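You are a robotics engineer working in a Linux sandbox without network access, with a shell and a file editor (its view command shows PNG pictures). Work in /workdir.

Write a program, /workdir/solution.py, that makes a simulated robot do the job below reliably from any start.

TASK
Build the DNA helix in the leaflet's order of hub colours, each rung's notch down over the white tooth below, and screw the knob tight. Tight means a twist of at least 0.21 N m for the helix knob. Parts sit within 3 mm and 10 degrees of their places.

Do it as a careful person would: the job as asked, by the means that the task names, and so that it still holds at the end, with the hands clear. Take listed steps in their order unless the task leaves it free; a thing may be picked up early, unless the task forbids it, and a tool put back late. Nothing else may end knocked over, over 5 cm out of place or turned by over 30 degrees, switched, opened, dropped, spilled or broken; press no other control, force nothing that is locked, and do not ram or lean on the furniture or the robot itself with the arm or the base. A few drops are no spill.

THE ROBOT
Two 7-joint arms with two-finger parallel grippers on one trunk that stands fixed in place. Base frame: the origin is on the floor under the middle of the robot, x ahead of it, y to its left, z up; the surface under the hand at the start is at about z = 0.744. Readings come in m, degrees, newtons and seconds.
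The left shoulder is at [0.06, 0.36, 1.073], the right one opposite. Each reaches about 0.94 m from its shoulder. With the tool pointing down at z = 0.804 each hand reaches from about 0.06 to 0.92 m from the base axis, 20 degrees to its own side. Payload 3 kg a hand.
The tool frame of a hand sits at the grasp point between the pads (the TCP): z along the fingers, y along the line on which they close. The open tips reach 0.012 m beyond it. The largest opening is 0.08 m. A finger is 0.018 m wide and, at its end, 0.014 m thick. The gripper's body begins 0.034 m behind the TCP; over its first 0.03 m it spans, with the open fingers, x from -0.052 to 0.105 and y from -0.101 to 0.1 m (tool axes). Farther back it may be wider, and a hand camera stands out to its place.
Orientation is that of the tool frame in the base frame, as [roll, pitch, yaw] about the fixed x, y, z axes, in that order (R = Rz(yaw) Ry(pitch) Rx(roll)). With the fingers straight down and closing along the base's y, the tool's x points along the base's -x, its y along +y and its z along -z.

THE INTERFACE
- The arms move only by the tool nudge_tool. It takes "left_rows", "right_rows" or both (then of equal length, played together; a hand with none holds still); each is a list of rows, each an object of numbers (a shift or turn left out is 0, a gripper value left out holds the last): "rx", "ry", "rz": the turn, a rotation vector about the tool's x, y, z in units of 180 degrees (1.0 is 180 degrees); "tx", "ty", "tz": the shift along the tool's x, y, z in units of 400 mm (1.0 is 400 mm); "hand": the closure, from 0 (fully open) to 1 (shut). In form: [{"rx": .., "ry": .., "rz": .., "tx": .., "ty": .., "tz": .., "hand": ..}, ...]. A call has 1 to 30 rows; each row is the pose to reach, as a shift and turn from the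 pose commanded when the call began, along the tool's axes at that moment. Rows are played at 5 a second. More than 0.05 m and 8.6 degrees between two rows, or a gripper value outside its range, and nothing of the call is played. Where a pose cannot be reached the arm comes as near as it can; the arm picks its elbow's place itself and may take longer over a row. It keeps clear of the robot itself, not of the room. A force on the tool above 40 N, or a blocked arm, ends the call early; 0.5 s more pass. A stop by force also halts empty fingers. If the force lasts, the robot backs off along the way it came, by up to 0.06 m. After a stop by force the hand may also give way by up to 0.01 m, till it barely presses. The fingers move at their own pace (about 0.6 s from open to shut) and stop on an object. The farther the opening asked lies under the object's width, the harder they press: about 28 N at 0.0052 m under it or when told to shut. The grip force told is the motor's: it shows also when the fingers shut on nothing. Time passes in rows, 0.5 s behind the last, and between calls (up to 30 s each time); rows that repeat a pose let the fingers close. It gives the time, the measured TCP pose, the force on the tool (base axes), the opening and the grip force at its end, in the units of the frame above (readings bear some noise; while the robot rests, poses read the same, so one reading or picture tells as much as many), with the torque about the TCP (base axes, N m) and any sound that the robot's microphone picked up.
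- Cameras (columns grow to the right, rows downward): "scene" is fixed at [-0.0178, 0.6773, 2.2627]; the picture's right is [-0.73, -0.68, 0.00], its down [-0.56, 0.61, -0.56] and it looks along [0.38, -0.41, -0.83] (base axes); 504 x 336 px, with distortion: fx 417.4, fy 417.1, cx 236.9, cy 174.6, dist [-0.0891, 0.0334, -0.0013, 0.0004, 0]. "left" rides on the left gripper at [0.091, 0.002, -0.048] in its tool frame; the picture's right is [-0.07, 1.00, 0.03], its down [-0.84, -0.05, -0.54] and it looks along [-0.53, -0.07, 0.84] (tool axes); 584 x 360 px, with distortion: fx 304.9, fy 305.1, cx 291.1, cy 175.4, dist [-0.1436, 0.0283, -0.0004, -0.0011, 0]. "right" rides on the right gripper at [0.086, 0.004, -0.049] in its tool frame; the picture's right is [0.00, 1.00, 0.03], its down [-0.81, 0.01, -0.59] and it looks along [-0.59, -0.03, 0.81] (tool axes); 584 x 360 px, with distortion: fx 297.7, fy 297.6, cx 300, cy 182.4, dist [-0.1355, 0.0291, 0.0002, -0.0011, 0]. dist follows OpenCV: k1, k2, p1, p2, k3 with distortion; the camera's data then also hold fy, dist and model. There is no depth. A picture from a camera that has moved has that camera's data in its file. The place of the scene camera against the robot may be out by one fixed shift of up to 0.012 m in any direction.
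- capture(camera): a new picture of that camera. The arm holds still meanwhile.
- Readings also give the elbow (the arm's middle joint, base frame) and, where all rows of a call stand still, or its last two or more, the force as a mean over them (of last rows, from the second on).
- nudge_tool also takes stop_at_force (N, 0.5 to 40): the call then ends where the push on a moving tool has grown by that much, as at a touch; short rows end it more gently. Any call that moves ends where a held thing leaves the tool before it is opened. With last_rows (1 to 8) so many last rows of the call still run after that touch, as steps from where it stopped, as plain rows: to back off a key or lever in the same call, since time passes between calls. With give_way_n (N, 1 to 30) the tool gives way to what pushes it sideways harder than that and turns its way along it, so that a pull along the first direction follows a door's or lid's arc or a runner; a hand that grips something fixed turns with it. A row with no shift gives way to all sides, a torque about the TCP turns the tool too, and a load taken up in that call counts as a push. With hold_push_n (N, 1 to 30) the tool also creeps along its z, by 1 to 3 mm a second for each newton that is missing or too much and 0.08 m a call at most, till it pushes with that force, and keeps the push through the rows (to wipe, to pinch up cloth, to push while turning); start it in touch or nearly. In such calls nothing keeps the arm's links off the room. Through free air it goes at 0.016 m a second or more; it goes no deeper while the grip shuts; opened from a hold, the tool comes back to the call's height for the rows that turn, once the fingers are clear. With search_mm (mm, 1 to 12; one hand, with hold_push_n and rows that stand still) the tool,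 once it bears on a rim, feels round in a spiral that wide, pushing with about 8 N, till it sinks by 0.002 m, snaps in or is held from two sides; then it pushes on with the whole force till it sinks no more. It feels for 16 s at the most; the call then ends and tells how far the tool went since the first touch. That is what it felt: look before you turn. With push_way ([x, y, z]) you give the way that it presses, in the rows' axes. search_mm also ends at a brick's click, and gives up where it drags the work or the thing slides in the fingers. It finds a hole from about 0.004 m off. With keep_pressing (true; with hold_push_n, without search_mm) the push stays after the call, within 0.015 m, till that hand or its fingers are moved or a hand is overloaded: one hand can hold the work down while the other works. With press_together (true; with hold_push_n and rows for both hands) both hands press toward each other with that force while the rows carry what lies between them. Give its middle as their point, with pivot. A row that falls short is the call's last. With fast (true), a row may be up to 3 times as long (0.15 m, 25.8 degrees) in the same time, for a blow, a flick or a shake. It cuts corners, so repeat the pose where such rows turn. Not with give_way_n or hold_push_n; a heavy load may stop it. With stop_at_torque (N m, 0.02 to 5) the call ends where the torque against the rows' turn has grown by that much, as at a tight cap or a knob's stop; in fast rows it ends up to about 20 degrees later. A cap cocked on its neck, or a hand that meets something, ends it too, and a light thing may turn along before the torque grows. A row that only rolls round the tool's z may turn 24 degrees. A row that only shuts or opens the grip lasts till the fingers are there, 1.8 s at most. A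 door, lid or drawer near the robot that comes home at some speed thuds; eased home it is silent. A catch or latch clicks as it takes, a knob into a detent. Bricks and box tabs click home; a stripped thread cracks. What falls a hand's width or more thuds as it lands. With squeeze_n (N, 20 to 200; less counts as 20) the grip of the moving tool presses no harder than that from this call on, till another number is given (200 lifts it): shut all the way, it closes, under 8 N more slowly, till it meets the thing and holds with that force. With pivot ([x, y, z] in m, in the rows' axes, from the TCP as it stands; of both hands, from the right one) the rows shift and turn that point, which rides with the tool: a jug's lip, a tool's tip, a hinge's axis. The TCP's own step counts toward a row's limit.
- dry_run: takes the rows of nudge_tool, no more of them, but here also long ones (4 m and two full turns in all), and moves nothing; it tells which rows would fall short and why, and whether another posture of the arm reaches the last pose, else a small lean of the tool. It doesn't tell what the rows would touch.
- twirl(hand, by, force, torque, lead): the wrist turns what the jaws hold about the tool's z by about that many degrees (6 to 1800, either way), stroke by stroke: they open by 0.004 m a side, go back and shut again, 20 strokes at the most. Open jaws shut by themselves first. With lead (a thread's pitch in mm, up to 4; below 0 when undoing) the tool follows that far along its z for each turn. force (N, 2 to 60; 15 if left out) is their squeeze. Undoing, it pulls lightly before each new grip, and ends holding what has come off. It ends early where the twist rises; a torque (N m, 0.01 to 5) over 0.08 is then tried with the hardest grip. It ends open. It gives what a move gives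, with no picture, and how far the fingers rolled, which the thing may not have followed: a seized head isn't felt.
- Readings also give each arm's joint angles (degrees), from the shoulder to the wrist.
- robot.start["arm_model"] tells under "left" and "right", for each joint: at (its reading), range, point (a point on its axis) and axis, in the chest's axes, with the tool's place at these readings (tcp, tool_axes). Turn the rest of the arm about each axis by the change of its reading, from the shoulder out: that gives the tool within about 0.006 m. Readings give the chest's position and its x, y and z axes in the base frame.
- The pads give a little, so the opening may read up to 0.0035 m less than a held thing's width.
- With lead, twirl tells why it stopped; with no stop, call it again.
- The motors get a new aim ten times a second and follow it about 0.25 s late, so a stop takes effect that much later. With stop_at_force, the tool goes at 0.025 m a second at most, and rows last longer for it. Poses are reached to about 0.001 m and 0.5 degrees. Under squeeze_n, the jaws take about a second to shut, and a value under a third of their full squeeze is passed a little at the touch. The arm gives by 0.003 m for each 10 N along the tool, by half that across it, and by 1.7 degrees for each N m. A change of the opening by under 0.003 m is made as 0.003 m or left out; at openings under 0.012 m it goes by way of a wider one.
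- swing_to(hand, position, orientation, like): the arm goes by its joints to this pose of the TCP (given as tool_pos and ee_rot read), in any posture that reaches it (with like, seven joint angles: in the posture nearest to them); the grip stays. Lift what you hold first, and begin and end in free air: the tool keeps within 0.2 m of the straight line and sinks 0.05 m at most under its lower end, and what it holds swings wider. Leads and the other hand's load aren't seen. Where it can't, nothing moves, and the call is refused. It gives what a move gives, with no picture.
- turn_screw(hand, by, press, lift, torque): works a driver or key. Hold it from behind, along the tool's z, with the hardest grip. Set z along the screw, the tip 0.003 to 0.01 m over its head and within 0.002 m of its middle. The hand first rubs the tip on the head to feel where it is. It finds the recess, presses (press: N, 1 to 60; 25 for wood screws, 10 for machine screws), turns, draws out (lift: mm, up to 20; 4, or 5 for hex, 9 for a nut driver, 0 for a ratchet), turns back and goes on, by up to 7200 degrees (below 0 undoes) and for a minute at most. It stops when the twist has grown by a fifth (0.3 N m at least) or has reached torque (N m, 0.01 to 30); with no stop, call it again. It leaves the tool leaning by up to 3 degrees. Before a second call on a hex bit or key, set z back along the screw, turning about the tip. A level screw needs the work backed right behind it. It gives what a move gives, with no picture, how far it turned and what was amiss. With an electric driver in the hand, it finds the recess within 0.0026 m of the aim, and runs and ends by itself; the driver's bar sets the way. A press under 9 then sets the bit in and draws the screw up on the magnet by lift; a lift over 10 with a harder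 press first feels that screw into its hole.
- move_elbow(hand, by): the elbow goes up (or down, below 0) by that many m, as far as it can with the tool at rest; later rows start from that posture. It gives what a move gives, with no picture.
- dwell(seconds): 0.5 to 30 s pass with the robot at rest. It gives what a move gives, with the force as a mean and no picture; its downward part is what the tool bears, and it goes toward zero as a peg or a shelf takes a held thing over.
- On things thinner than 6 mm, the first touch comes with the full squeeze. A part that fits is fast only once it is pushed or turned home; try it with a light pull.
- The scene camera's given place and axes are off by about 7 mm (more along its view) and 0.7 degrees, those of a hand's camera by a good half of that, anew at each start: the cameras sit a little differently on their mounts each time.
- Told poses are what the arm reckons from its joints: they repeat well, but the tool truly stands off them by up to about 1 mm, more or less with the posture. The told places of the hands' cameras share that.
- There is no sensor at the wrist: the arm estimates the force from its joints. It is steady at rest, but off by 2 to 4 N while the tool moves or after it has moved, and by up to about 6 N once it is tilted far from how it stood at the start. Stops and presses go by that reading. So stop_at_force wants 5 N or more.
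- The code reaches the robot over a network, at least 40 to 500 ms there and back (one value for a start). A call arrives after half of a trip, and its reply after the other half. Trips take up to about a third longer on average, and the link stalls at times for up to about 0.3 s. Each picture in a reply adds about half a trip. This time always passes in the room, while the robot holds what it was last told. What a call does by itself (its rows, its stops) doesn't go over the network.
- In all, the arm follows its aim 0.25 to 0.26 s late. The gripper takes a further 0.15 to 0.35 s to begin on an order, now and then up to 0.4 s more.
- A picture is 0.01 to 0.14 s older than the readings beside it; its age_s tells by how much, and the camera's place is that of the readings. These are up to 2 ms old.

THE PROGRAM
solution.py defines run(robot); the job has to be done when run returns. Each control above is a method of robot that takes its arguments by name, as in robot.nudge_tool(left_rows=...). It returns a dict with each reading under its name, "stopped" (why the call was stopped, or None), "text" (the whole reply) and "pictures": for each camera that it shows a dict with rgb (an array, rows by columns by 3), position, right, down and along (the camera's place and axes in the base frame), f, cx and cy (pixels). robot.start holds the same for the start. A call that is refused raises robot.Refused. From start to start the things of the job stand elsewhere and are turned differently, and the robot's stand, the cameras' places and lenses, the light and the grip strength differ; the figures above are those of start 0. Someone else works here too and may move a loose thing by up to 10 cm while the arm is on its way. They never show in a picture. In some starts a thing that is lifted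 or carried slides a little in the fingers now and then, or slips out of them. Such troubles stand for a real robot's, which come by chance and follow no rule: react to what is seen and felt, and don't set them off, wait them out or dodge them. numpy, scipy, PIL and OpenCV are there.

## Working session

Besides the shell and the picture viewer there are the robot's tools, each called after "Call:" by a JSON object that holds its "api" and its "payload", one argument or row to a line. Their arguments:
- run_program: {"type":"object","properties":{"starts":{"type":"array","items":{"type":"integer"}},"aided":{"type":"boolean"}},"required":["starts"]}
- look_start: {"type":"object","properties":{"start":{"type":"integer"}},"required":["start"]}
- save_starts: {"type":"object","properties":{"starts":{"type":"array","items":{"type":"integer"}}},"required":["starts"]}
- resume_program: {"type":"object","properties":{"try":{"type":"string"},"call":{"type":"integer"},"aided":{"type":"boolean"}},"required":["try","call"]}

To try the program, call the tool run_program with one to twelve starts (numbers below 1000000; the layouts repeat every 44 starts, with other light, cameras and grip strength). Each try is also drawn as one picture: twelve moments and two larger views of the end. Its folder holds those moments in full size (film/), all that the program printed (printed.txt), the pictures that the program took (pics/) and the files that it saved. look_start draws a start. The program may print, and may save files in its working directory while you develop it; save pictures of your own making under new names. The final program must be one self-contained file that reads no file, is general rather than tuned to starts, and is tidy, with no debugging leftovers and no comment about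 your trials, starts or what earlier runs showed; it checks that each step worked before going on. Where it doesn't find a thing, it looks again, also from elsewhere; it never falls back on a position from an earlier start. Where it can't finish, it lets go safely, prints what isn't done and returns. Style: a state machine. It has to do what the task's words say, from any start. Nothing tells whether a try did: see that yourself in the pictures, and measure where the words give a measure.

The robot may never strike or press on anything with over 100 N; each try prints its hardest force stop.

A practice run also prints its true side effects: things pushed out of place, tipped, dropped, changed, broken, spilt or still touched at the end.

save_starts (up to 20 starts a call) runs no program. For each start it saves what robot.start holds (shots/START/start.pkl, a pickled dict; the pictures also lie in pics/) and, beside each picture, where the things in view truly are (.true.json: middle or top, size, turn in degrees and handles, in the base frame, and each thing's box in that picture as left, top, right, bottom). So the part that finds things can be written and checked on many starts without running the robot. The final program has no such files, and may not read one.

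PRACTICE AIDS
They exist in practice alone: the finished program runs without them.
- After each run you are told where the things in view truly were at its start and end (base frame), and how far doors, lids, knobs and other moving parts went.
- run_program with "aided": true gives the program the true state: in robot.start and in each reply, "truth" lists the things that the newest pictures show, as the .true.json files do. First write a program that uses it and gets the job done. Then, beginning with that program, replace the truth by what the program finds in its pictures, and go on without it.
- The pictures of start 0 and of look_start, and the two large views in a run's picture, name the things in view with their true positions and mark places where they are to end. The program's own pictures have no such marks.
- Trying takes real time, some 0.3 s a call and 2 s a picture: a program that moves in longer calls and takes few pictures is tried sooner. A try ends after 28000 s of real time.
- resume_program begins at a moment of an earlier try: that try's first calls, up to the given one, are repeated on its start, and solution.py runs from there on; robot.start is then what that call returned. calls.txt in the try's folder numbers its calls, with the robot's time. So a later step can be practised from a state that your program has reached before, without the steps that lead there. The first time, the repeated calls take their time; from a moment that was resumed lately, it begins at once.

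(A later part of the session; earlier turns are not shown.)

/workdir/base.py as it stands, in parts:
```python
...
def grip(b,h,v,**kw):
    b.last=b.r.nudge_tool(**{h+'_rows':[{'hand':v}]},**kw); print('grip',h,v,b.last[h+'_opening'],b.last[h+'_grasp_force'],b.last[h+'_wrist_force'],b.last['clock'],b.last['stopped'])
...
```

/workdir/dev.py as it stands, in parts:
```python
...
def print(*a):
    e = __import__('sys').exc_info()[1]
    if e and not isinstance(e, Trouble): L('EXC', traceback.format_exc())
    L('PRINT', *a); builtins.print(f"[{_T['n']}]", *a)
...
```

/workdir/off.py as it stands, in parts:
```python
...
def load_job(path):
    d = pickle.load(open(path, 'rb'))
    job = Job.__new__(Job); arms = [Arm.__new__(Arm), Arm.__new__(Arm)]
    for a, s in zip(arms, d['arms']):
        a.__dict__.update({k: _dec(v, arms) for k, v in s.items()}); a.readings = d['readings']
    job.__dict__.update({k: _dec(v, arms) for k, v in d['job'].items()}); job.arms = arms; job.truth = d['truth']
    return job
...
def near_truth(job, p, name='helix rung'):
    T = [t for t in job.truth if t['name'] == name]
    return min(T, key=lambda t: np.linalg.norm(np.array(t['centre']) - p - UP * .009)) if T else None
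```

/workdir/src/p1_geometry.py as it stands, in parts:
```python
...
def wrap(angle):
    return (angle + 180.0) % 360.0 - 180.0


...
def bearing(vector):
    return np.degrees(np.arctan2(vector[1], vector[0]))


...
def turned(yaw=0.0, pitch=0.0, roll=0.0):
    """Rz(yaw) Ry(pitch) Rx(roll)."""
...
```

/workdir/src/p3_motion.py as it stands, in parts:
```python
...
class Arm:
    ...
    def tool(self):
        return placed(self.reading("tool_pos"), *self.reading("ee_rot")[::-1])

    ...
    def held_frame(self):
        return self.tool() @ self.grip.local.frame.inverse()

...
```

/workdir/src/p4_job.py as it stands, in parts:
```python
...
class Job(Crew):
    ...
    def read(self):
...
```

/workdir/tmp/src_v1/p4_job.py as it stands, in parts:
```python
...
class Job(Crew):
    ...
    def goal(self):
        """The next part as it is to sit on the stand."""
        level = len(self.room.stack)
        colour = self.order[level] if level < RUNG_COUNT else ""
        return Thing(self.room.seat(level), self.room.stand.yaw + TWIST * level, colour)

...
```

```bash
cd /workdir && sed -n 301,577p src/p2_vision.py; cat dev.py; cat lg.py; cat sh.sh
```

```text
            if bars.max() > 0.35:
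                hints.append((bars.max() + filled[index], colour,
                              placed(ground(grid[index]), YAWS[np.argmax(bars)])))
    rungs = []
    for _, colour, frame in sorted(hints, key=lambda hint: -hint[0]):
        fit = fit_thing([view], rung_parts(colour), frame @ placed((0.003, 0.0, 0.0)),
                        flat_spread(0.005, 8.0))
        if fit.support > 0.5 and all(gap(rung.p, fit.frame.p) > 0.025 for rung in rungs):
            rungs.append(upright(fit.frame, colour))
    return rungs


def fit_threaded(views, rung, foot):
    """The fit of a rung on the rod, which may be down at its place or up on the tooth."""
    rod = moved([drum(ROD_RADIUS, rung.p[2] - foot[2] + HUB_HEIGHT, ROD_TOP)], placed(foot))
    fits = [fit_outline(views, parts_of(rung), placed(rung.p + UP * lift, rung.yaw),
                        (0.0004, 0.0004, 0.003, 1.5, 1.5, 3.0), rod) for lift in (0.0, 0.0035)]
    return max(fits, key=lambda fit: fit.support)


def find_threaded(views, goal, foot):
    """The rung of the goal's colour that is on the rod at about its height, however turned."""
    bars = bar_match(views, goal.p + UP * BAR_HIGH, goal.colour)
    top = goal.p + UP * HUB_HEIGHT + 0.011 * heading(YAWS)[None]
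    hub = mean_seen(np.ravel([view.paint(goal.colour, top) for view in views]))
    fit = fit_threaded(views, replace(goal, yaw=YAWS[np.argmax(bars)]), foot)
    if bars.max() > 0.45 and hub > 0.5 and fit.support > 0.3:
        return upright(fit.frame, goal.colour)
    return None


def best_fitting(views, parts, hints, support):
    """Of the hints (score, place), the places where this round thing fits, the best first."""
    fits = [(score, fit_outline(views, parts, placed(place), flat_spread(0.005, 0.0),
                                reaches=(7, 5, 3, 2, 1.5))) for score, place in hints[:15]]
    fits.sort(key=lambda item: -item[0] * item[1].support ** 2)
    return [fit.frame.p for _, fit in fits if fit.support > support]


def find_stands(views, middle, half_x, half_y, stack):
    """Places of the stand, the likeliest first. It is known by the near half of its dark rim,
    which the stack (parts in the stand's frame) does not hide."""
    grid = level_grid(middle, half_x, half_y, 0.004)
    rims = []
    for view, way in product(views, heading(np.arange(0.0, 360.0, 15.0))):
        inside, outside = (grid + UP * 0.6 * BASE_HEIGHT + way * (BASE_RADIUS + more)
                           for more in (-0.003, 0.011))
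        rim = np.tanh(view.sample("black", inside) - view.sample("black", outside))
        rim -= view.sample("vivid", inside) > 0.5
        rims.append(np.where((view.frame.p - inside) @ way > -0.03, rim, np.nan))
    score = cv2.GaussianBlur(mean_seen(rims, 16), (0, 0), 0.8)
    hints = [(score[index], grid[index]) for index in peaks(score, 0.4, 15)]
    return best_fitting(views, BASE_PARTS + stack, hints, 0.15)


def find_knobs(views, middle, half_x, half_y):
    """Places of the knob, a dark spot with light on most sides, the likeliest first."""
    grid, lift = level_grid(middle, half_x, half_y, 0.003), UP * 0.7 * KNOB_HEIGHT
    disc = cv2.getStructuringElement(cv2.MORPH_ELLIPSE, (9, 9))
    scores = []
    for view in views:
        black = view.sample("black", grid + lift) - 3.0 * (view.sample("vivid", grid + lift) > 0.5)
        seen, total = (cv2.filter2D(np.float32(layer), -1, disc / disc.sum())
                       for layer in (np.isfinite(black), np.nan_to_num(black)))
        around = [view.sample("black", grid + lift + way * (KNOB_RADIUS + 0.01))
                  for way in heading(np.arange(0.0, 360.0, 30.0))]
        contrast = total / np.where(seen > 0.6, seen, np.nan) - around
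        scores.append(np.sort(contrast, axis=0)[2:7].mean(axis=0))
    score = cv2.GaussianBlur(mean_seen(scores), (0, 0), 1.0)
    hints = [(score[index], grid[index]) for index in peaks(score, 0.4, 9)]
    return best_fitting(views, KNOB_PARTS, hints, 0.45)


def find_trays(views, middle, half_x, half_y):
    """The trays on the table at the middle's height."""
    step = 0.004
    length, width = (2 * half / step for half in TRAY_HALF)
    hints = []
    for yaw in np.arange(0.0, 180.0, 4.0):
        reach = np.hypot(half_x, half_y)
        grid = placed(middle + UP * TRAY_RIM, yaw)(level_grid(np.zeros(3), reach, reach, step))
        tan = mean_seen(np.sign([view.sample("tan", grid) - 0.45 for view in views]))
        inner, edge, outer = (cv2.boxFilter(tan, -1, (round(width + grow), round(length + grow)),
                                            normalize=False) for grow in (-8, 0, 8))
        score = (2 * edge - inner - outer) / (16 * (length + width))
        hints += [(score[index], placed(grid[index] - UP * TRAY_RIM, yaw))
                  for index in peaks(score, 0.45, 25)]
    trays = []
    for _, frame in sorted(hints, key=lambda hint: -hint[0]):
        if len(trays) < 2 and all(gap(tray.p, frame.p) > 0.2 for tray in trays):
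            trays.append(upright(fit_outline(views, TRAY_PARTS, frame,
                                             flat_spread(0.01, 3.0)).frame))
    return trays


def find_tooth(views, foot):
    """The yaw of the bare stand, from the white tooth on its collar; None if none stands out."""
    yaws = np.arange(0.0, 360.0)
    orbits = TOOTH_ORBIT + np.linspace(-0.002, 0.002, 5)[:, None, None]
    scores = []
    for view in views:
        frame = fit_outline([view], STAND_PARTS, placed(foot), (0.002, 0.002, 0.001, 0, 0, 0)).frame
        ring = frame(heading(yaws + NOTCH) * orbits + UP * (COLLAR_TOP + TOOTH_HEIGHT / 2))
        light = gaussian_filter1d(-view.sample("dark", ring).mean(axis=0) / 2, 5.0, mode="wrap")
        sight = unit((frame.p - view.frame.p) * (1, 1, 0))
        spokes = ring[2] - frame.p
        light[(spokes @ sight > 0) & (np.abs(np.cross(spokes, sight)[:, 2]) < 0.006)] = np.nan
        beside = np.fmax(np.roll(light, 30), np.roll(light, -30))
        scores.append(light - beside)
    score = gaussian_filter1d(mean_seen(scores, 2), 3.0, mode="wrap")
    best = np.argmax(score)
    rival = score[np.abs(wrap(yaws - yaws[best])) > 30].max()
    return wrap(yaws[best]) if score[best] > max(0.08, 2.5 * rival) else None


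def rod_offset(view, foot, low):
    """The level direction across the line of sight, and how far the rod (above the height low)
    stands off the foot in that direction; None for that if its two edges do not show."""
    across = unit(np.cross(UP, foot - view.frame.p))
    step = 0.0002
    shifts = np.arange(-0.012, 0.012, step)
    heights = np.linspace(max(low, ROD_TOP - 0.08), ROD_TOP - 0.003, 50)
    points = foot + shifts[:, None] * across + heights[:, None, None] * UP
    pixel = gap(foot, view.frame.p) / view.focal[0]
    edge = np.linalg.norm(view.sample("any", points + across * pixel / 2)
                          - view.sample("any", points - across * pixel / 2), axis=2)
    rows = np.isfinite(edge).all(axis=1)
    if rows.sum() < 8:
        return across, None
    profile = np.tanh(edge[rows] / 0.3).mean(axis=0)
    radius = round(ROD_RADIUS / step)
    beyond = np.maximum(np.roll(profile, radius + 12), np.roll(profile, -radius - 12))
    score = np.sqrt(np.roll(profile, radius) * np.roll(profile, -radius)) - beyond / 2
    score[np.abs(shifts) > 0.005] = 0.0
    return across, shifts[np.argmax(score)] if score.max() > 0.08 else None


def fit_mounts(sightings):
    """From (camera number, view, rung) for many views: how each of the two cameras truly sits
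    against the place that its views assume. None if the views are too few or disagree."""
    hubs, rows = [], []
    for camera, view, rung in sightings:
        same = [number for number, hub in enumerate(hubs)
                if hub.colour == rung.colour and gap(hub.p, rung.p) < 0.025]
        if not same:
            hubs.append(rung)
        rows.append((camera, view, same[0] if same else len(hubs) - 1,
                     view.project(rung.p + UP * HUB_HEIGHT)))
    if min(sum(row[0] == camera for row in rows) for camera in (0, 1)) < 10:
        return None
    tops = np.array([hub.p for hub in hubs]) + UP * HUB_HEIGHT

    def fixes(guess):
        return [nudged(placed(np.zeros(3)), change * np.repeat((0.003, 0.3), 3))
                for change in guess[:12].reshape(2, 6)]

    def misses(guess):
        places = tops + 0.01 * guess[13:].reshape(-1, 2) @ np.eye(2, 3) + UP * 0.001 * guess[12]
        fix = fixes(guess)
        return np.concatenate([view.project(places[number], view.frame @ fix[camera]) - pixel
                               for camera, view, number, pixel in rows])

    guess = np.zeros(13 + 2 * len(hubs))
    for loss in ("soft_l1", "cauchy"):
        guess = least_squares(lambda guess: np.append(misses(guess) / 0.5, guess[:13]),
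                              guess, loss=loss).x
    return fixes(guess) if np.median(np.abs(misses(guess))) < 0.7 else None


# ---------------------------------------------------------------------------- the leaflet
def find_header(view, stand):
    """The frame of the leaflet's top line: a long dark ridge, level, somewhere behind the
    stand. Its x points away from the reader. None if no such line shows."""
    step = 0.002
    middle = stand + (0.32, 0.0, HEADER_HEIGHT)
    grid = level_grid(middle, 0.3, 0.5, step)
    above, on, below = (cv2.blur(view.sample("dark", grid + UP * rise), (3, 1))
                        for rise in (0.007, 0.0, -0.007))
    ridge = np.clip(np.nan_to_num(on - np.maximum(above, below)), -0.1, 0.5)
    centre = (ridge.shape[1] / 2, ridge.shape[0] / 2)
    best = (0.12, None)
    for yaw in np.arange(-35.0, 35.0, 0.5):
        level = cv2.warpAffine(ridge, cv2.getRotationMatrix2D(centre, -yaw, 1.0), ridge.shape[::-1])
        score = cv2.blur(level, (int(0.8 * SHEET_WIDTH / step), 3))
        index = np.unravel_index(np.argmax(score), score.shape)
        if score[index] > best[0]:
            best = (score[index], placed(middle, yaw) @ placed(grid[index] - middle))
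    return best[1]


# Bold capitals in hundredths of an em: the advance, then strokes as x, y, x, y, ...
GLYPHS = {
    "B": (72, (14, 6, 14, 66, 50, 66, 58, 53, 48, 38, 14, 38, 50, 37, 60, 21, 50, 6, 14, 6)),
    "D": (72, (14, 6, 14, 66, 45, 66, 58, 53, 60, 36, 58, 19, 45, 6, 14, 6)),
    "E": (67, (56, 66, 14, 66, 14, 6, 57, 6), (14, 37, 53, 37)),
    "G": (78, (63, 54, 52, 66, 28, 66, 13, 50, 13, 22, 28, 6, 50, 6, 65, 14, 65, 32, 46, 32)),
    "L": (61, (14, 66, 14, 6, 53, 6)),
    "N": (72, (14, 6, 14, 66, 58, 6, 58, 66)),
    "O": (78, (28, 6, 12, 22, 12, 50, 28, 66, 50, 66, 66, 50, 66, 22, 50, 6, 28, 6)),
    "R": (72, (14, 6, 14, 66, 50, 66, 59, 52, 48, 37, 14, 37), (42, 35, 61, 6)),
    "U": (72, (14, 66, 14, 20, 26, 6, 46, 6, 58, 20, 58, 66)),
    "W": (94, (9, 66, 25, 6, 47, 66, 69, 6, 85, 66)),
    "Y": (67, (11, 66, 33, 32, 56, 66), (33, 32, 33, 6)),
}
SPACE = 28


@lru_cache
def word_picture(word):
    """The word between two spaces at 16 pixels an em, blurred, and its advance in pixels."""
    advance = SPACE + sum(GLYPHS[letter][0] for letter in word)
    ink = np.zeros((100, advance + SPACE), np.uint8)
    pen = SPACE
    for letter in word:
        width, *strokes = GLYPHS[letter]
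        lines = [np.reshape(stroke, (-1, 2)) + (pen, 14) for stroke in strokes]
        cv2.polylines(ink, [line.astype(np.int32) for line in lines], False, 255, 13)
        pen += width
    small = cv2.resize(ink[::-1].astype(np.float32), None, fx=0.16, fy=0.16,
                       interpolation=cv2.INTER_AREA)
    small = cv2.GaussianBlur(small, (0, 0), 1.8)
    return small - small.mean(axis=1, keepdims=True), round(advance * 0.16)


def best_wording(strip, counts):
    """The order of these colour words that fits the end of the strip best: (score, order,
    the column where the last word ends)."""
    level = gaussian_filter1d(strip, 40.0, axis=1)
    matches = {}
    for colour in counts:
        picture, advance = word_picture(colour.upper())
        match = cv2.matchTemplate(strip - level, picture, cv2.TM_CCOEFF_NORMED).max(axis=0)
        matches[colour] = np.pad(match * advance, (0, picture.shape[1] - 1))

    @lru_cache(maxsize=None)
    def tail(left):
        """For each column, the score of the words left if they begin there, and the first."""
        if not left:
            ink = cv2.blur(strip[6:-6].mean(axis=0)[None] - strip.min(axis=0), (25, 1))[0]
            return -150.0 * np.roll(ink, -17) / max(np.percentile(ink, 75), 0.05), None
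        options = []
        for colour in sorted(set(left)):
            index = left.index(colour)
            rest = tail(left[:index] + left[index + 1:])[0]
            advance = word_picture(colour.upper())[1]
            rest = np.pad(maximum_filter1d(rest, 3)[advance:], (0, advance), constant_values=-1e4)
            options.append(matches[colour] + rest)
        return np.max(options, axis=0), np.array(sorted(set(left)))[np.argmax(options, axis=0)]

    left = sorted(counts.elements())
    score = tail(tuple(left))[0]
    column, order = int(np.argmax(score)), []
    while left:
        order.append(str(tail(tuple(left))[1][column]))
        left.remove(order[-1])
        column += word_picture(order[-1].upper())[1] - 1
        column += int(np.argmax(tail(tuple(left))[0][column:column + 3]))
    return score.max(), tuple(order), column


def read_header(view, header, counts):
    """The colours that the top line lists, and the frame at the sheet's middle on that line.
    None if the words match badly or are partly hidden."""
    readings = []
    for scale in np.arange(0.955, 1.05, 0.015):
        step = scale * LETTER_SIZE / 16
        along, down = np.meshgrid(np.arange(0.3, -0.3, -step), np.arange(-9.5, 10) * step)
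        points = np.stack([np.zeros_like(along), along, -down], axis=-1)
        dark = view.sample("dark", (header @ placed(np.zeros(3), 0.0, SHEET_LEAN))(points))
        score, order, end = best_wording(np.nan_to_num(dark - dark.min(axis=0)), counts)
        length = sum(word_picture(colour.upper())[1] for colour in order)
        whole = np.isfinite(dark[:, max(end - length, 0):end + 40]).all()
        readings.append((score / length, order, along[0, end], whole))
    match, order, end, whole = max(readings)
    if match < 0.6 or not whole:
        return None
    return order, header @ placed((0.0, end + HEADER_END, 0.0))


# ======================= development logging only (never part of the final file)
import pickle, time, traceback, inspect, builtins
np.set_printoptions(precision=4, suppress=True, linewidth=200)
_log = open('log.txt', 'w'); _T = {'truth': [], 'n': 0, 'job': None, 'clock': 0, 'state': ''}
def L(*a):
    _log.write(f"[{_T['n']} {_T['clock']:.0f}s] " + ' '.join(str(x) for x in a) + '\n'); _log.flush()
def print(*a):
    e = __import__('sys').exc_info()[1]
    if e and not isinstance(e, Trouble): L('EXC', traceback.format_exc())
    L('PRINT', *a); builtins.print(f"[{_T['n']}]", *a)
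def near_truth(p, name='helix rung'):
    T = [t for t in _T['truth'] if t['name'] == name]
    return min(T, key=lambda t: np.linalg.norm(np.array(t['centre']) - p - UP * .009)) if T else None
def brief(t): return None if t is None else f"{t['centre']} yaw {t['yaw']} tilt {t['tilt']} z {t['foot_top_z']}"
class Spy:
    def __init__(s, r): s.r = r; s.start = r.start; s.Refused = r.Refused
    def __getattr__(s, name):
        def f(**k):
            rep = getattr(s.r, name)(**k); _T['n'] += 1
            if rep.get('truth'):
                old = {(t['name'], tuple(t['centre'])) for t in _T['truth']}
                _T['truth'] = rep['truth']
            _T['clock'] = rep.get('clock', _T['clock'])
            if name == 'capture':
                _T['pic'] = _T.get('pic', 0) + 1; L('  capture', k['camera'], _T['pic'])
                if _T['job']:
                    d = _plain(_T['job']); d.update(pic=rep['pictures'][k['camera']], hand=k['camera'], state=_T['state'], who=[f.function for f in inspect.stack()[1:9]])
                    pickle.dump(d, open(f"cap_{_T['n']:04d}_{_T['state']}_{k['camera']}.pkl", 'wb'))
            else:
                h = k.get('hand') or ('left' if 'left_rows' in k else 'right')
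                o = {a: b for a, b in k.items() if not a.endswith('rows')}
                L('   ', name[:5], h[0], len(k.get(h + '_rows', [])), o, rep[h + '_tool_pos'], rep[h + '_ee_rot'], 'F', rep[h + '_wrist_force'], 'T', rep[h + '_torque'], 'op', rep[h + '_opening'], 'J', [round(x) for x in rep[h + '_joint angles']], ('STOP ' + rep['stopped'][:90]) if rep['stopped'] else '', [(t['yaw']) for n in ('helix knob', 'helix stand') for t in _T['truth'] if t['name'] == n] if _T['state'] == 'tighten' else '')
                extra = [l for l in rep['text'].split('\n') if l and not l.startswith(('left', 'right', 'clock', 'chest', 'truth'))]
                if extra and (name != 'nudge_tool' or any(w in rep['text'] for w in ('sound', 'short', 'heard', 'sank'))): L('     TEXT', ' | '.join(extra)[:500])
            return rep
        return f
def spy_on(owner, name, after):
    real = owner[name] if isinstance(owner, dict) else getattr(owner, name)
    def f(*a, **k):
        r = real(*a, **k)
        try: after(r, *a, **k)
        except Exception: L('logfail', name, traceback.format_exc(limit=2))
        return r
    if isinstance(owner, dict): owner[name] = f
    else: setattr(owner, name, f)
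def _state(name):
    real = getattr(Job, name)
    def f(self):
        _T['job'] = self; _T['state'] = name; L('STATE', name, 'level', len(self.room.stack))
        try: pickle.dump(_plain(self), open(f"st_{_T['n']:04d}_{name}.pkl", 'wb'))
        except Exception: L('nopickle', traceback.format_exc(limit=1))
        return real(self)
    setattr(Job, name, f)
def _enc(v):
    if isinstance(v, State): return ('State', v.name)
    if isinstance(v, Arm): return ('Arm', v.side)
    if isinstance(v, Frame): return ('Frame', v.R, v.p)
    if isinstance(v, Pose): return ('Pose', v.p, v.yaw, v.tilt, v.roll)
    if isinstance(v, Thing): return ('Thing', {k: _enc(x) for k, x in v.__dict__.items()})
    if isinstance(v, Grip): return ('Grip', {k: _enc(x) for k, x in v.__dict__.items()})
    if isinstance(v, Room): return ('Room', {k: _enc(x) for k, x in v.__dict__.items()})
    if isinstance(v, list): return [_enc(x) for x in v]
    return v
def _plain(job):
    return {'job': {k: _enc(v) for k, v in job.__dict__.items() if k not in ('arms', 'survey_shots')},
            'arms': [{k: _enc(v) for k, v in a.__dict__.items() if k not in ('robot', 'readings')} for a in job.arms],
            'readings': {k: v for k, v in job.arms[0].readings.items() if k.startswith(('left_', 'right_', 'chest'))}, 'truth': _T['truth']}
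for _s in State:
    if hasattr(Job, _s.name.lower()): _state(_s.name.lower())
G = globals()
def _stock(r, job, shots):
    R = job.room
    L('stock', r, len(R.rungs), 'rungs', len(R.trays), 'trays; stand', R.stand and R.stand.p, 'knob', R.knob and R.knob.p, 'true', brief(near_truth(np.zeros(3), 'helix knob')))
spy_on(Job, 'take_stock', _stock)
spy_on(Job, 'feel_table', lambda r, job, arm: L('table', arm.side, round(r, 4), brief(near_truth(np.zeros(3), 'helix stand'))))
spy_on(G, 'fit_mounts', lambda r, s: L('mount', r and [f.p for f in r], Counter(x[0] for x in s)))
spy_on(G, 'read_header', lambda r, *a: L('header', r and (''.join(c[0] for c in r[0]), r[1].p)))
spy_on(G, 'find_tooth', lambda r, v, foot: L('tooth', r, len(v), foot, brief(near_truth(foot, 'helix stand'))))
spy_on(G, 'rod_offset', lambda r, *a: L('rod', r[0], r[1] if r[1] is None else round(r[1] * 1000, 2)))
spy_on(Job, 'look_closely', lambda r, job, t: L('close', r.colour, r.p, round(r.yaw, 1), 'true', brief(near_truth(r.p, 'helix rung' if r.colour else 'helix knob'))))
spy_on(Job, 'pick_up', lambda r, job, arm, g, t: L('pick', r, arm.side, 'w', g.width, 'tilt', g.local.tilt, 'op', g.opening, 'cost', round(g.cost, 2), 'true', brief(near_truth(t.p + UP * .05, 'helix rung' if t.colour else 'helix knob'))))
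def _fit(r, views, parts, frame, spread, screens=()):
    who = inspect.stack()[2].function
    if who != 'find_rungs':
        d = frame.inverse() @ r.frame
        L('fit', who, 'd', (d.p * 1000).round(1), Rotation.from_matrix(d.R).as_rotvec(degrees=True).round(1), 'sup', round(r.support, 2), r.seen, '| at', r.frame.p, round(bearing(r.frame.R[:, 0]), 1), 'true', brief(near_truth(r.frame.p, 'helix knob' if parts is KNOB_PARTS else 'helix rung')))
spy_on(G, 'fit_thing', _fit)
spy_on(G, 'find_threaded', lambda r, v, g, f: L('found_threaded', r, bar_match(v, g.p + UP * BAR_HIGH, g.colour).max()))
def _thr(r, views, goal, foot):
    d = goal.frame.inverse() @ r.frame
    L('threaded', goal.colour, len(views), round(r.support, 2), r.seen, d and ((d.p * 1000).round(1), Rotation.from_matrix(d.R).as_rotvec(degrees=True).round(1)), 'true', brief(near_truth(goal.p)), 'goal yaw', round(wrap(goal.yaw), 1))
spy_on(G, 'fit_threaded', _thr)
def _lost(r, arm):
    if arm.held is not None and not r and not _T.get('lost'): _T['lost'] = 1; L('LOST', arm.held.name, arm.reading('opening'))
    if r: _T['lost'] = 0
spy_on(Arm, 'holds', _lost)
def _odd(r, job, shots):
    for t in _T['truth']:
        if t['name'] in ('helix rung', 'helix knob', 'helix stand') and t['tilt']: L('ODD', t['name'], brief(t))
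spy_on(Job, 'take_stock', _odd)
spy_on(Job, 'tighten', lambda r, job: L('twist', job.twists, brief(near_truth(np.zeros(3), 'helix knob')), brief(near_truth(np.zeros(3), 'helix stand'))))
spy_on(Job, 'run_down', lambda r, job: L('rundown', brief(near_truth(np.zeros(3), 'helix knob')), brief(near_truth(np.zeros(3), 'helix stand'))))
spy_on(Job, 'check_knob', lambda r, job: L('knobgap', round(job.knob_gap * 1000, 2), r, brief(near_truth(np.zeros(3), 'helix knob'))))
spy_on(Job, 'feel_in', lambda r, job, st, d, sp, n: L('feel_in', n, r, (turned(st.yaw).T @ (job.placer.aim.p - st.p) / sp)[:2].round()))
_run = run
def run(robot):
    t0 = time.process_time()
    try: _run(Spy(robot))
    except Exception: L(traceback.format_exc()); builtins.print(traceback.format_exc()[-150:])
    L('END cpu', round(time.process_time() - t0)); builtins.print('calls', _T['n'], 'clock', _T['clock'])
# lg.py RUN...: short digest of dev logs
import sys,re,glob
for d in sorted(sum([glob.glob(f'/workdir/runs/{r}*') for r in sys.argv[1:]],[])):
    out=[]
    for l in open(d+'/log.txt'):
        m=re.match(r'\[(\d+) \d+s\] +(.*)',l)
        if not m: continue
        n,t=m.groups()
        if t.startswith('feel_in') and not re.search(r'True \[ ?-?0\. +-?0\.\]',t): out.append(f'{n}:'+t[8:].replace('True ','').replace('.','').replace('  ',' '))
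        elif t.startswith(('LOST','EXC','logfail')): out.append(f'{n}:'+t[:60])
        elif t.startswith('ODD') and (not out or t[4:30] not in out[-1]): out.append(f'{n}:'+t[:70])
        elif t.startswith('knobgap'): out.append('gap'+t.split()[1])
        elif t.startswith(('twist','rundown')):
            y=[float(x) for x in re.findall(r'yaw (\S+)',t)]; tw=re.findall(r'0\.\d\d',t[:t.index(']')])
            out.append((f'tw{tw[-1] if tw else 0}' if t[0]=='t' else 'run')+(f'({(y[0]-y[1])%360:.0f},{y[1]:.0f})' if len(y)==2 else ''))
        elif 'TEXT' in t and re.search('sound|heard',t): out.append(f'{n}:'+t[5:70])
        elif t.startswith('END'): out.append(t[4:])
    print(d.split('_')[-1],' '.join(out)[:900])
#!/bin/bash
# sh.sh RUN a b [width]: short view of log lines between calls a and b
awk -v a=$2 -v b=$3 '{n=substr($1,2)+0} n>=a&&n<=b' /workdir/runs/$1/log.txt | grep -v capture | sed -E "s/ [0-9]+s\]/]/; s/nudge //; s/ T \[[^]]*\]//; s/ J \[[^]]*\]//; s/'stop_at_force': //; s/\{\}//; s/stopped in //; s/\((left|right) hand\): the//; s/  +/ /g; s/, /,/g" | cut -c1-${4:-150}
```

```bash
cd /workdir && ls runs; ./sh.sh 024_start6 255 290 210
```

```text
020_start2
020_start24
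020_start25
020_start3
021_start2
021_start24
021_start25
021_start3
022_start3
024_start27
024_start6
[255] l 1 [0.6928,0.0557,1.0478] [-179.8,32.1,108.2] F [1.4,-0.2,-1.8] op 0.0802 
[256] fit sight_held d [ 0.5 0. -0.3] [ 0. 1.2 -0. ] sup 0.77 111 | at [ 0.7702 -0.1201 0.9427] -162.4 true [0.771,-0.12,0.952] yaw -163.0 tilt 0 z [0.943,0.962]
[256] rod [ 0.9365 0.3506 -0. ] -1.2
[257] r 1 [0.7368,-0.1307,0.9591] [179.8,27.0,-162.5] F [0.3,0.3,-1.0] op 0.0114 
[258] rod [-0.3551 0.9348 0. ] -3.2
[258] STATE thread level 1
[259] r 3 [0.7368,-0.1328,0.959] [179.8,27.0,-162.5] F [0.2,1.6,-0.1] op 0.0114 
[260] r 14 {6.0} [0.7366,-0.1329,0.9492] [179.8,26.9,-162.5] F [-1.3,-1.1,0.7] op 0.0114 STOP row 12 force on the tool changed by as much as was asked; the 
[261] r 7 {6.0} [0.7366,-0.1327,0.9451] [-179.8,27.2,-161.9] F [-3.4,-3.8,3.0] op 0.0114 
[261] feel_in 33 True [0. 0.]
[262] l 1 [0.6927,0.0555,1.0479] [-179.8,32.1,108.2] F [1.4,0.0,-1.8] op 0.0802 
[263] fit sight_held d [ 0.8 0. -0.2] [-0. 1.5 -0. ] sup 0.74 110 | at [ 0.7697 -0.1221 0.9289] -161.9 true [0.771,-0.122,0.938] yaw -162.0 tilt 0 z [0.928,0.948]
[264] r 4 [0.7367,-0.133,0.9393] [-179.9,27.2,-161.9] F [-2.7,-3.3,3.2] op 0.0114 
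[265] r 8 {6.0} [0.7366,-0.1329,0.9367] [-179.9,27.0,-161.8] F [-0.5,-1.6,1.6] op 0.0114 STOP row 4 force on the tool changed by as much as was asked; the 
[266] r 3 [0.7366,-0.1327,0.9382] [-179.9,27.0,-161.9] F [-0.1,-3.2,-0.5] op 0.0114 
[267] r 8 {6.0} [0.7363,-0.1328,0.936] [-179.8,27.2,-161.9] F [-0.1,-1.2,1.0] op 0.0114 STOP row 5 force on the tool changed by as much as was asked; the 
[268] r 7 {6.0} [0.7362,-0.1328,0.936] [-180.0,27.3,-162.1] F [-3.3,-2.8,-0.3] op 0.0114 STOP row 6 force on the tool changed by as much as was asked; the 
[269] r 3 [0.7371,-0.1322,0.9372] [179.7,26.5,-162.1] F [-3.3,-3.9,-0.9] op 0.0114 
[270] r 8 {6.0} [0.737,-0.1322,0.9368] [179.8,26.9,-162.2] F [-4.3,-4.4,-0.1] op 0.0114 STOP row 6 force on the tool changed by as much as was asked; the 
[271] r 3 [0.7369,-0.1325,0.9369] [179.9,26.6,-161.9] F [-3.7,-3.7,-2.4] op 0.0114 
[272] r 8 {6.0} [0.7368,-0.1327,0.9365] [179.9,26.8,-161.8] F [-2.5,-3.4,1.2] op 0.0114 STOP row 4 force on the tool changed by as much as was asked; the 
[273] r 3 [0.7375,-0.1315,0.9371] [-179.7,26.7,-161.9] F [-5.3,-4.0,-2.4] op 0.0114 
[274] r 8 {6.0} [0.7369,-0.1322,0.9366] [-179.7,26.8,-161.9] F [-3.9,-4.4,0.1] op 0.0114 STOP row 5 force on the tool changed by as much as was asked; the 
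[275] r 3 [0.7362,-0.1326,0.9368] [-180.0,27.0,-162.0] F [2.2,-4.1,-1.6] op 0.0114 
[276] r 8 {6.0} [0.7362,-0.1324,0.9357] [-179.8,27.4,-162.1] F [-0.9,-3.8,0.4] op 0.0114 STOP row 5 force on the tool changed by as much as was asked; the 
[277] r 7 {6.0} [0.7359,-0.1327,0.935] [179.8,27.8,-162.1] F [0.1,-3.5,5.3] op 0.0114 
[277] feel_in 11 True [-2. 0.]
[278] r 26 {8.0} [0.7361,-0.1329,0.9207] [179.8,27.4,-162.2] F [1.6,-3.2,3.0] op 0.0114 STOP row 4 force on the tool changed by as much as was asked; the 
[279] r 30 {8.0} [0.7362,-0.1329,0.9201] [179.7,27.4,-162.2] F [2.0,-1.6,0.7] op 0.0114 STOP row 9 force on the tool changed by as much as was asked; the 
[280] r 30 {6.0} [0.7362,-0.1328,0.9201] [179.7,27.2,-162.2] F [2.4,-2.3,-0.5] op 0.0114 STOP row 5 force on the tool changed by as much as was asked; the 
[281] r 1 [0.7337,-0.1311,0.9197] [179.5,26.5,-161.7] F [0.6,-1.1,-0.1] op 0.0266 
[282] r 1 [0.7339,-0.1315,0.9198] [179.5,26.5,-161.8] F [0.1,-0.4,-0.5] op 0.0266 
[283] r 8 [0.7018,-0.1419,0.9873] [179.5,26.5,-161.8] F [0.4,-0.8,-2.0] op 0.0266 
[283] STATE check_rung level 1
[284] r 13 [0.382,-0.4508,1.0777] [180.0,-0.5,-179.5] F [0.0,1.0,-1.0] op 0.0266 
[285] l 12 [0.7079,-0.1416,0.9111] [-179.8,10.0,-173.8] F [-2.1,0.3,0.6] op 0.0802 
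[286] l 1 [0.708,-0.1415,0.9111] [-179.8,10.0,-173.8] F [-2.2,0.3,0.2] op 0.0802 
[288] l 9 [0.7165,-0.0803,0.9111] [180.0,10.1,131.3] F [-0.5,2.2,-0.1] op 0.0802 
[289] l 1 [0.7165,-0.0805,0.9111] [-180.0,10.1,131.4] F [-0.7,2.5,-0.2] op 0.0802 
```

```bash
cd /workdir && for d in runs/02[014]*; do echo $d $(ls $d | wc -l) $(ls $d/pics | wc -l) $(stat -c %y $d/log.txt | cut -c12-19) $(tail -1 $d/log.txt); done; cat tmp/bias.py; python tmp/bias.py 024; df -h . | tail -1; du -sh runs
```

```text
runs/020_start2 217 352 07:33:53 [654 1047s] END cpu 186
runs/020_start24 244 346 07:38:01 [817 1270s] END cpu 104
runs/020_start25 140 218 07:24:56 [364 594s] END cpu 50
runs/020_start3 106 164 07:26:24 [346 580s] END cpu 75
runs/021_start2 235 328 08:29:52 [1024 1875s] END cpu 62
runs/021_start24 286 410 08:11:46 [973 1532s] END cpu 81
runs/021_start25 217 286 08:22:16 [887 1748s] END cpu 42
runs/021_start3 296 414 08:34:04 [1201 1990s] END cpu 70
runs/024_start27 243 336 10:50:22 [1110 1850s] END cpu 55
runs/024_start6 265 378 10:43:39 [1148 1912s] END cpu 61
exec(open('/workdir/off.py').read())
D=[]
for run in sorted(sum([glob.glob(f'/workdir/runs/{r}_*') for r in sys.argv[1:]],[])):
    for f in sorted(glob.glob(run+'/st_*_thread.pkl')):
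        job=load_job(f); a=job.placer
        held=near_truth(job,a.held_frame().p,'helix rung' if job.goal.colour else 'helix knob'); st=near_truth(job,np.zeros(3),'helix stand')
        R=turned(job.entry.yaw).T
        e=R@(np.array(held['centre'])-st['centre']); c=R@(job.entry.p-a.aim.p)
        D.append([*e[:2]*1000,*c[:2]*1000])
D=np.array(D); D=D[np.abs(D[:,:2]).max(1)<6]
print(len(D),'err',D[:,:2].mean(0),D[:,:2].std(0),'after',(D[:,:2]+D[:,2:]).mean(0),(D[:,:2]+D[:,2:]).std(0))
22 err [0.1088 0.6792] [1.7411 1.6223] after [ 0.2774 -0.0106] [0.8807 0.6028]
/dev/vda        252G  3.0G   79G   4% /
1.5G	runs
```

```bash
cd /workdir && cat off.py; cat > tmp/j1.py <<'EOF'
exec(open('/workdir/off.py').read())
for run in sorted(sum([glob.glob(f'/workdir/runs/{r}*') for r in sys.argv[1:]],[])):
    log=open(run+'/log.txt').read().split('\n')
    for f in sorted(glob.glob(run+'/st_*_thread.pkl')):
        n=int(f.split('st_')[1][:4])
        job=load_job(f); a=job.placer
        held=near_truth(job,a.held_frame().p,'helix rung' if job.goal.colour else 'helix knob'); st=near_truth(job,np.zeros(3),'helix stand')
        R=turned(job.entry.yaw).T
        e=R@(np.array(held['centre'])-st['centre']); c=R@(job.entry.p-a.aim.p)
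        i=[k for k,l in enumerate(log) if l.startswith(f'[{n} ') and 'STATE thread' in l][0]
        j=next(k for k in range(i+1,len(log)) if 'STATE' in log[k] or k==len(log)-1)
        stops=[round((float(re.findall(r'\[([-\d., ]+)\]',l)[0].split(',')[2])-job.room.table)*1000) for l in log[i:j] if 'STOP' in l]
        print(run[-9:],n,a.side[0],len(job.room.stack),'before',(e[:2]*1000).round(1),'after',((e+c)[:2]*1000).round(1),st['centre'][:2],'stops',stops)
EOF
sed -i '1a import re' tmp/j1.py; python tmp/j1.py 024 021 | cut -c1-170
```

```text
# offline: rebuild a Job from a pickled state
exec(open('/workdir/vt.py').read())
def _dec(v, arms=None):
    if isinstance(v, list): return [_dec(x, arms) for x in v]
    if isinstance(v, tuple) and v and isinstance(v[0], str):
        k = v[0]
        if k == 'Arm': return arms[v[1] == 'right']
        if k == 'State': return State[v[1]]
        if k == 'Frame': return Frame(v[1], v[2])
        if k == 'Pose': return Pose(*v[1:])
        if k in ('Thing', 'Grip', 'Room'): return globals()[k](**{a: _dec(b, arms) for a, b in v[1].items()})
    return v
def load_job(path):
    d = pickle.load(open(path, 'rb'))
    job = Job.__new__(Job); arms = [Arm.__new__(Arm), Arm.__new__(Arm)]
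    for a, s in zip(arms, d['arms']):
        a.__dict__.update({k: _dec(v, arms) for k, v in s.items()}); a.readings = d['readings']
    job.__dict__.update({k: _dec(v, arms) for k, v in d['job'].items()}); job.arms = arms; job.truth = d['truth']
    return job
from PIL import Image
def load_shot(job, path, opening=0.08):
    pic = json.load(open(path[:-4] + '.json')); pic['rgb'] = np.array(Image.open(path).convert('RGB'))
    arm = job.arms['right' in os.path.basename(path)]
    tool = told_frame(pic) @ arm.mount.inverse()
    return arm, (pic, moved(finger_parts(opening, 0.006), tool))
def load_view(job, path, screens=(), opening=0.08):
    arm, shot = load_shot(job, path, opening); return arm.develop(shot, screens)

def load_cap(path):
    job = load_job(path); d = pickle.load(open(path, 'rb'))
    arm = job.arms[d['hand'] == 'right']; job.who = d['who']; job.n = int(os.path.basename(path)[4:8])
    shot = (d['pic'], moved(finger_parts(float(arm.reading('opening')), 0.006), arm.tool()))
    return job, arm, shot
def caps(run, pat='*'): return sorted(glob.glob(f'/workdir/runs/{run}/cap_*_{pat}.pkl'))
def near_truth(job, p, name='helix rung'):
    T = [t for t in job.truth if t['name'] == name]
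    return min(T, key=lambda t: np.linalg.norm(np.array(t['centre']) - p - UP * .009)) if T else None
21_start2 191 l 0 before [-0.9  0.5] after [0.1 0.2] [0.585, -0.047] stops [192, 191]
21_start2 277 r 1 before [2.2 0. ] after [ 0.9 -0.2] [0.585, -0.047] stops []
21_start2 318 r 2 before [ 0.8 -1.1] after [ 1.5 -0.2] [0.585, -0.047] stops [206, 206, 192]
21_start2 387 l 3 before [0.7 0.7] after [0.5 0.3] [0.585, -0.047] stops [207, 206, 206, 206, 208, 208, 208, 208, 208, 208, 208, 207, 206, 206, 206, 207, 207, 207, 208, 2
21_start2 532 l 3 before [0. 0.] after [0.6 0.3] [0.585, -0.047] stops [193]
21_start2 577 l 4 before [0. 0.] after [ 0.6 -0. ] [0.585, -0.047] stops [206, 206]
21_start2 620 r 5 before [0.5 0.9] after [0.4 1. ] [0.585, -0.047] stops []
21_start2 657 l 6 before [0. 0.] after [0.1 0.1] [0.585, -0.047] stops []
21_start2 722 r 7 before [ 1.8 -1.3] after [ 1.4 -0.5] [0.585, -0.047] stops [204]
21_start2 767 r 8 before [ 1.4 -0. ] after [1.6 0.1] [0.585, -0.047] stops [204, 190, 190, 190]
21_start2 855 l 9 before [0. 0.] after [0.3 0.1] [0.585, -0.047] stops []
21_start2 921 l 10 before [-1.   0.2] after [-0.4  0.4] [0.585, -0.047] stops [202]
1_start24 189 l 0 before [0. 0.] after [0.1 0.5] [0.689, -0.273] stops []
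1_start24 267 r 1 before [0. 0.] after [-0.6  0.2] [0.689, -0.273] stops []
1_start24 323 r 2 before [-0.4 -0.9] after [-0.3 -0.7] [0.689, -0.273] stops []
1_start24 359 r 3 before [0. 0.] after [-0.2  0.4] [0.689, -0.273] stops []
1_start24 415 r 4 before [0. 0.] after [-0.3  0.1] [0.689, -0.273] stops []
1_start24 451 l 5 before [ 0.7 -0.7] after [-0.3 -0.4] [0.689, -0.273] stops []
1_start24 512 r 6 before [-1.  -0.2] after [-0.6 -0.1] [0.689, -0.273] stops []
1_start24 571 r 7 before [-0.9  0.4] after [-0.3  0.5] [0.689, -0.273] stops []
1_start24 630 r 8 before [ 0.5 -0.9] after [-0.9 -0. ] [0.689, -0.273] stops []
1_start24 665 l 9 before [ 1.  -0.1] after [ 1.6 -0.3] [0.689, -0.273] stops [206, 206]
1_start25 170 l 0 before [1.1 1.6] after [1.1 1.2] [0.683, -0.043] stops [205, 192, 191, 191]
1_start25 252 l 1 before [0. 0.] after [0.6 0.2] [0.683, -0.043] stops []
1_start25 311 r 2 before [2.2 0.4] after [1.3 0.2] [0.683, -0.043] stops [205, 192]
1_start25 381 r 3 before [ 2. -1.] after [ 1.2 -0.4] [0.683, -0.043] stops []
1_start25 441 l 4 before [-0.  1.] after [-0.4  0.6] [0.683, -0.043] stops [192]
1_start25 483 l 5 before [0. 0.] after [0.8 0.2] [0.683, -0.043] stops [206, 203, 192, 192, 192]
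1_start25 566 l 6 before [ 2.2 -0.3] after [0.3 0.1] [0.683, -0.043] stops []
1_start25 623 r 7 before [1.2 0.7] after [0.5 0.4] [0.683, -0.043] stops [205, 192, 155]
1_start25 682 r 8 before [0. 0.] after [0.2 0.1] [0.684, -0.043] stops []
1_start25 744 l 9 before [-0.  1.] after [-0.7  0.2] [0.684, -0.043] stops []
1_start25 819 r 10 before [ 0.2 -1. ] after [ 1.1 -0.4] [0.684, -0.043] stops [208, 208]
21_start3 163 l 0 before [1.  0.2] after [ 1.7 -0.1] [0.746, 0.053] stops [205, 189, 189, 189]
21_start3 288 r 1 before [-0.4 -0.9] after [ 1.3 -0.4] [0.746, 0.053] stops [205, 192, 190, 188, 189]
21_start3 375 r 2 before [-1.8 -0.9] after [-1.1 -0.4] [0.746, 0.053] stops []
21_start3 412 r 3 before [-1.   0.1] after [-0.2  0.2] [0.746, 0.053] stops []
21_start3 472 l 4 before [0.7 0.7] after [0.2 0.8] [0.746, 0.053] stops []
21_start3 507 l 5 before [0. 0.] after [-0.5 -0.3] [0.746, 0.053] stops []
21_start3 565 r 6 before [ 0.9 -0.4] after [ 1.5 -0.1] [0.746, 0.053] stops [205]
21_start3 643 r 7 before [-0.9 -0.5] after [-0.5  0.3] [0.746, 0.053] stops []
21_start3 684 l 8 before [ 0.9 -1.1] after [-0.2 -0.4] [0.746, 0.053] stops []
21_start3 744 l 9 before [0. 0.] after [-0.6  0.2] [0.746, 0.053] stops []
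21_start3 806 l 10 before [ 0.9 -0.5] after [ 1.1 -0.6] [0.746, 0.053] stops []
4_start27 165 r 0 before [ 1.  -0.1] after [ 1.4 -0.4] [0.735, -0.248] stops [205, 205]
4_start27 228 r 1 before [2.1 0.8] after [1.  0.4] [0.735, -0.248] stops []
4_start27 270 r 2 before [1.  0.2] after [1.5 0.2] [0.735, -0.248] stops []
4_start27 384 r 3 before [0. 0.] after [-0.6 -0.2] [0.735, -0.248] stops [187, 187]
4_start27 444 l 4 before [-0.5  0.9] after [-0.3  0.7] [0.735, -0.248] stops [115]
4_start27 507 r 5 before [-0.1 -1. ] after [ 0.2 -0.6] [0.735, -0.248] stops []
4_start27 606 r 6 before [0. 0.] after [ 1.4 -0.5] [0.735, -0.248] stops [208, 206, 204, 191, 190, 190, 177, 177, 177]
4_start27 669 r 7 before [0. 0.] after [ 0.8 -0.3] [0.735, -0.247] stops [205, 190]
4_start27 710 l 8 before [ 0.9 -0.4] after [-0.2 -0.4] [0.735, -0.247] stops []
4_start27 816 l 9 before [0. 0.] after [-0.1 -0. ] [0.735, -0.247] stops []
4_start27 887 r 10 before [0. 0.] after [-1.2 -0.7] [0.735, -0.247] stops []
24_start6 172 l 0 before [-1.2  3.8] after [0.4 1.4] [0.77, -0.123] stops [74, 45]
24_start6 258 r 1 before [1.9 2.5] after [1.4 0.7] [0.77, -0.123] stops [205, 193, 192, 192, 193, 192, 193, 192, 177, 176, 176]
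24_start6 369 r 2 before [3.2 2.4] after [2.  0.6] [0.771, -0.122] stops [206, 206, 206, 81]
24_start6 519 l 3 before [-3. -0.] after [-0.3 -0.2] [0.771, -0.122] stops []
24_start6 579 l 4 before [-2.4  1.8] after [-0.4  0. ] [0.771, -0.122] stops []
24_start6 640 l 5 before [-0.9  2.9] after [-0.5  0.4] [0.771, -0.122] stops []
24_start6 721 r 6 before [0.9 2.9] after [-0.7 -0.1] [0.771, -0.122] stops []
24_start6 804 r 7 before [2.4 1.8] after [0.7 0.3] [0.771, -0.122] stops [206, 206]
24_start6 874 l 8 before [-3. -2.] after [-0.6 -1.2] [0.771, -0.122] stops []
24_start6 953 l 9 before [-2.4  1.8] after [-0.4  0.6] [0.771, -0.122] stops []
24_start6 1018 r 10 before [ 2.6 -3.1] after [ 0.6 -0.8] [0.771, -0.122] stops [208]
```

```bash
cd /workdir && cat > tmp/j2.py <<'EOF'
exec(open('/workdir/off.py').read())
rows=[]
for run in sorted(sum([glob.glob(f'/workdir/runs/{r}*') for r in sys.argv[1:]],[])):
    for f in sorted(glob.glob(run+'/st_*_thread.pkl')):
        n=int(f.split('st_')[1][:4])
        job=load_job(f); a=job.placer; w=job.arms[a is job.arms[0]]
        if not job.goal.colour: continue
        held=near_truth(job,a.held_frame().p); st=near_truth(job,np.zeros(3),'helix stand')
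        R=turned(job.entry.yaw).T
        e=R@(np.array(held['centre'])-st['centre']); c=R@(job.entry.p-a.aim.p)
        eh=R@(np.array(held['centre'])-a.held_frame().p); es=R@(np.array(st['centre'])-job.room.stand.p)
        eye=w.tool()(w.mount.p); b=wrap(bearing(job.room.stand.p-eye)-job.entry.yaw)
        rows.append((a.side[0],int(a.grip.local.yaw),job.goal.colour,int(np.sign(b)),(e+c)[0]*1000,(e+c/0.7)[0]*1000,eh[0]*1000,b,run[-8:],n))
for k,name in enumerate(('arm','grip','colour','side')):
    for v in sorted({r[k] for r in rows}):
        x=np.array([r[4:7] for r in rows if r[k]==v and abs(r[4])<5]); print(name,v,len(x),x.mean(0).round(2),x.std(0).round(2))
for key in sorted({(r[1],r[2]) for r in rows}):
    print(key,[round(float(r[5]),1) for r in rows if (r[1],r[2])==key])
for key in sorted({(r[1],r[3]) for r in rows}):
    print(key,[(round(r[7]),round(float(r[5]),1)) for r in sorted(rows,key=lambda r:r[7]) if (r[1],r[3])==key])
EOF
python tmp/j2.py 024 021 020
```

```text
Traceback (most recent call last):
  File "/workdir/tmp/j2.py", line 9, in <module>
    R=turned(job.entry.yaw).T
             ^^^^^^^^^
AttributeError: 'Job' object has no attribute 'entry'
```

```bash
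cd /workdir && python tmp/j2.py 024 021
```

```text
arm l 29 [0.12 0.25 0.08] [0.62 0.78 0.6 ]
arm r 32 [0.5  0.46 0.12] [0.9  1.   0.71]
grip 0 34 [0.23 0.23 0.11] [0.76 0.93 0.58]
grip 180 27 [0.44 0.51 0.08] [0.84 0.87 0.75]
colour blue 12 [0.61 0.54 0.2 ] [0.69 0.78 0.77]
colour green 12 [0.58 0.54 0.09] [1.03 1.15 0.64]
colour red 18 [0.27 0.34 0.04] [0.75 0.93 0.66]
colour yellow 19 [0.02 0.14 0.1 ] [0.62 0.73 0.59]
side -1 31 [0.46 0.41 0.06] [0.89 0.99 0.7 ]
side 1 30 [0.18 0.3  0.14] [0.67 0.81 0.62]
(0, 'blue') [0.3, -0.9, 0.2, 2.1, 0.6, -0.0]
(0, 'green') [1.8, 0.1, -0.3, -0.5, -0.8, 1.7, -1.4]
(0, 'red') [0.5, 0.4, 0.1, 1.1, 0.3, 2.1, -0.6, 1.6, -0.6, -0.3]
(0, 'yellow') [0.4, -0.3, -0.5, 1.9, -0.6, 0.2, -0.9, -0.9, -0.2, 0.9, 0.4]
(180, 'blue') [1.2, -0.0, 0.9, -0.3, 1.1, 1.3]
(180, 'green') [-0.4, 0.9, 1.7, 2.0, 1.5]
(180, 'red') [1.7, -0.7, -1.4, 1.0, -0.7, 0.4, 1.0, 0.4]
(180, 'yellow') [0.5, 0.8, 0.8, 0.8, -0.9, -0.0, -0.3, 0.4]
(0, -1) [(-138, -0.5), (-138, -0.9), (-118, 1.8), (-117, 0.2), (-117, -0.0), (-108, -0.3), (-108, 1.7), (-108, 0.1), (-93, -0.3), (-93, 1.6), (-93, -0.9), (-93, 0.6), (-93, 0.2), (-93, 0.3), (-88, 0.3), (-87, 2.1), (-87, -0.8), (-87, -1.4)]
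(0, 1) [(86, 1.9), (86, 0.1), (87, 0.4), (87, 0.5), (88, -0.5), (88, 1.1), (89, 0.4), (89, -0.3), (89, 0.9), (89, -0.2), (89, -0.6), (91, 0.4), (92, -0.9), (92, 2.1), (103, -0.6), (107, -0.6)]
(180, -1) [(-118, 1.2), (-117, 1.5), (-93, -0.0), (-93, -0.4), (-93, 0.4), (-93, -1.4), (-93, 2.0), (-93, 1.1), (-93, 0.9), (-93, 0.8), (-87, 1.7), (-87, -0.3), (-87, 1.3)]
(180, 1) [(86, -0.7), (87, 0.8), (87, 0.5), (87, 0.8), (88, 0.9), (88, 1.0), (89, 0.4), (89, 0.4), (89, 1.0), (89, -0.3), (92, 1.7), (92, -0.7), (92, -0.0), (103, -0.9)]
```

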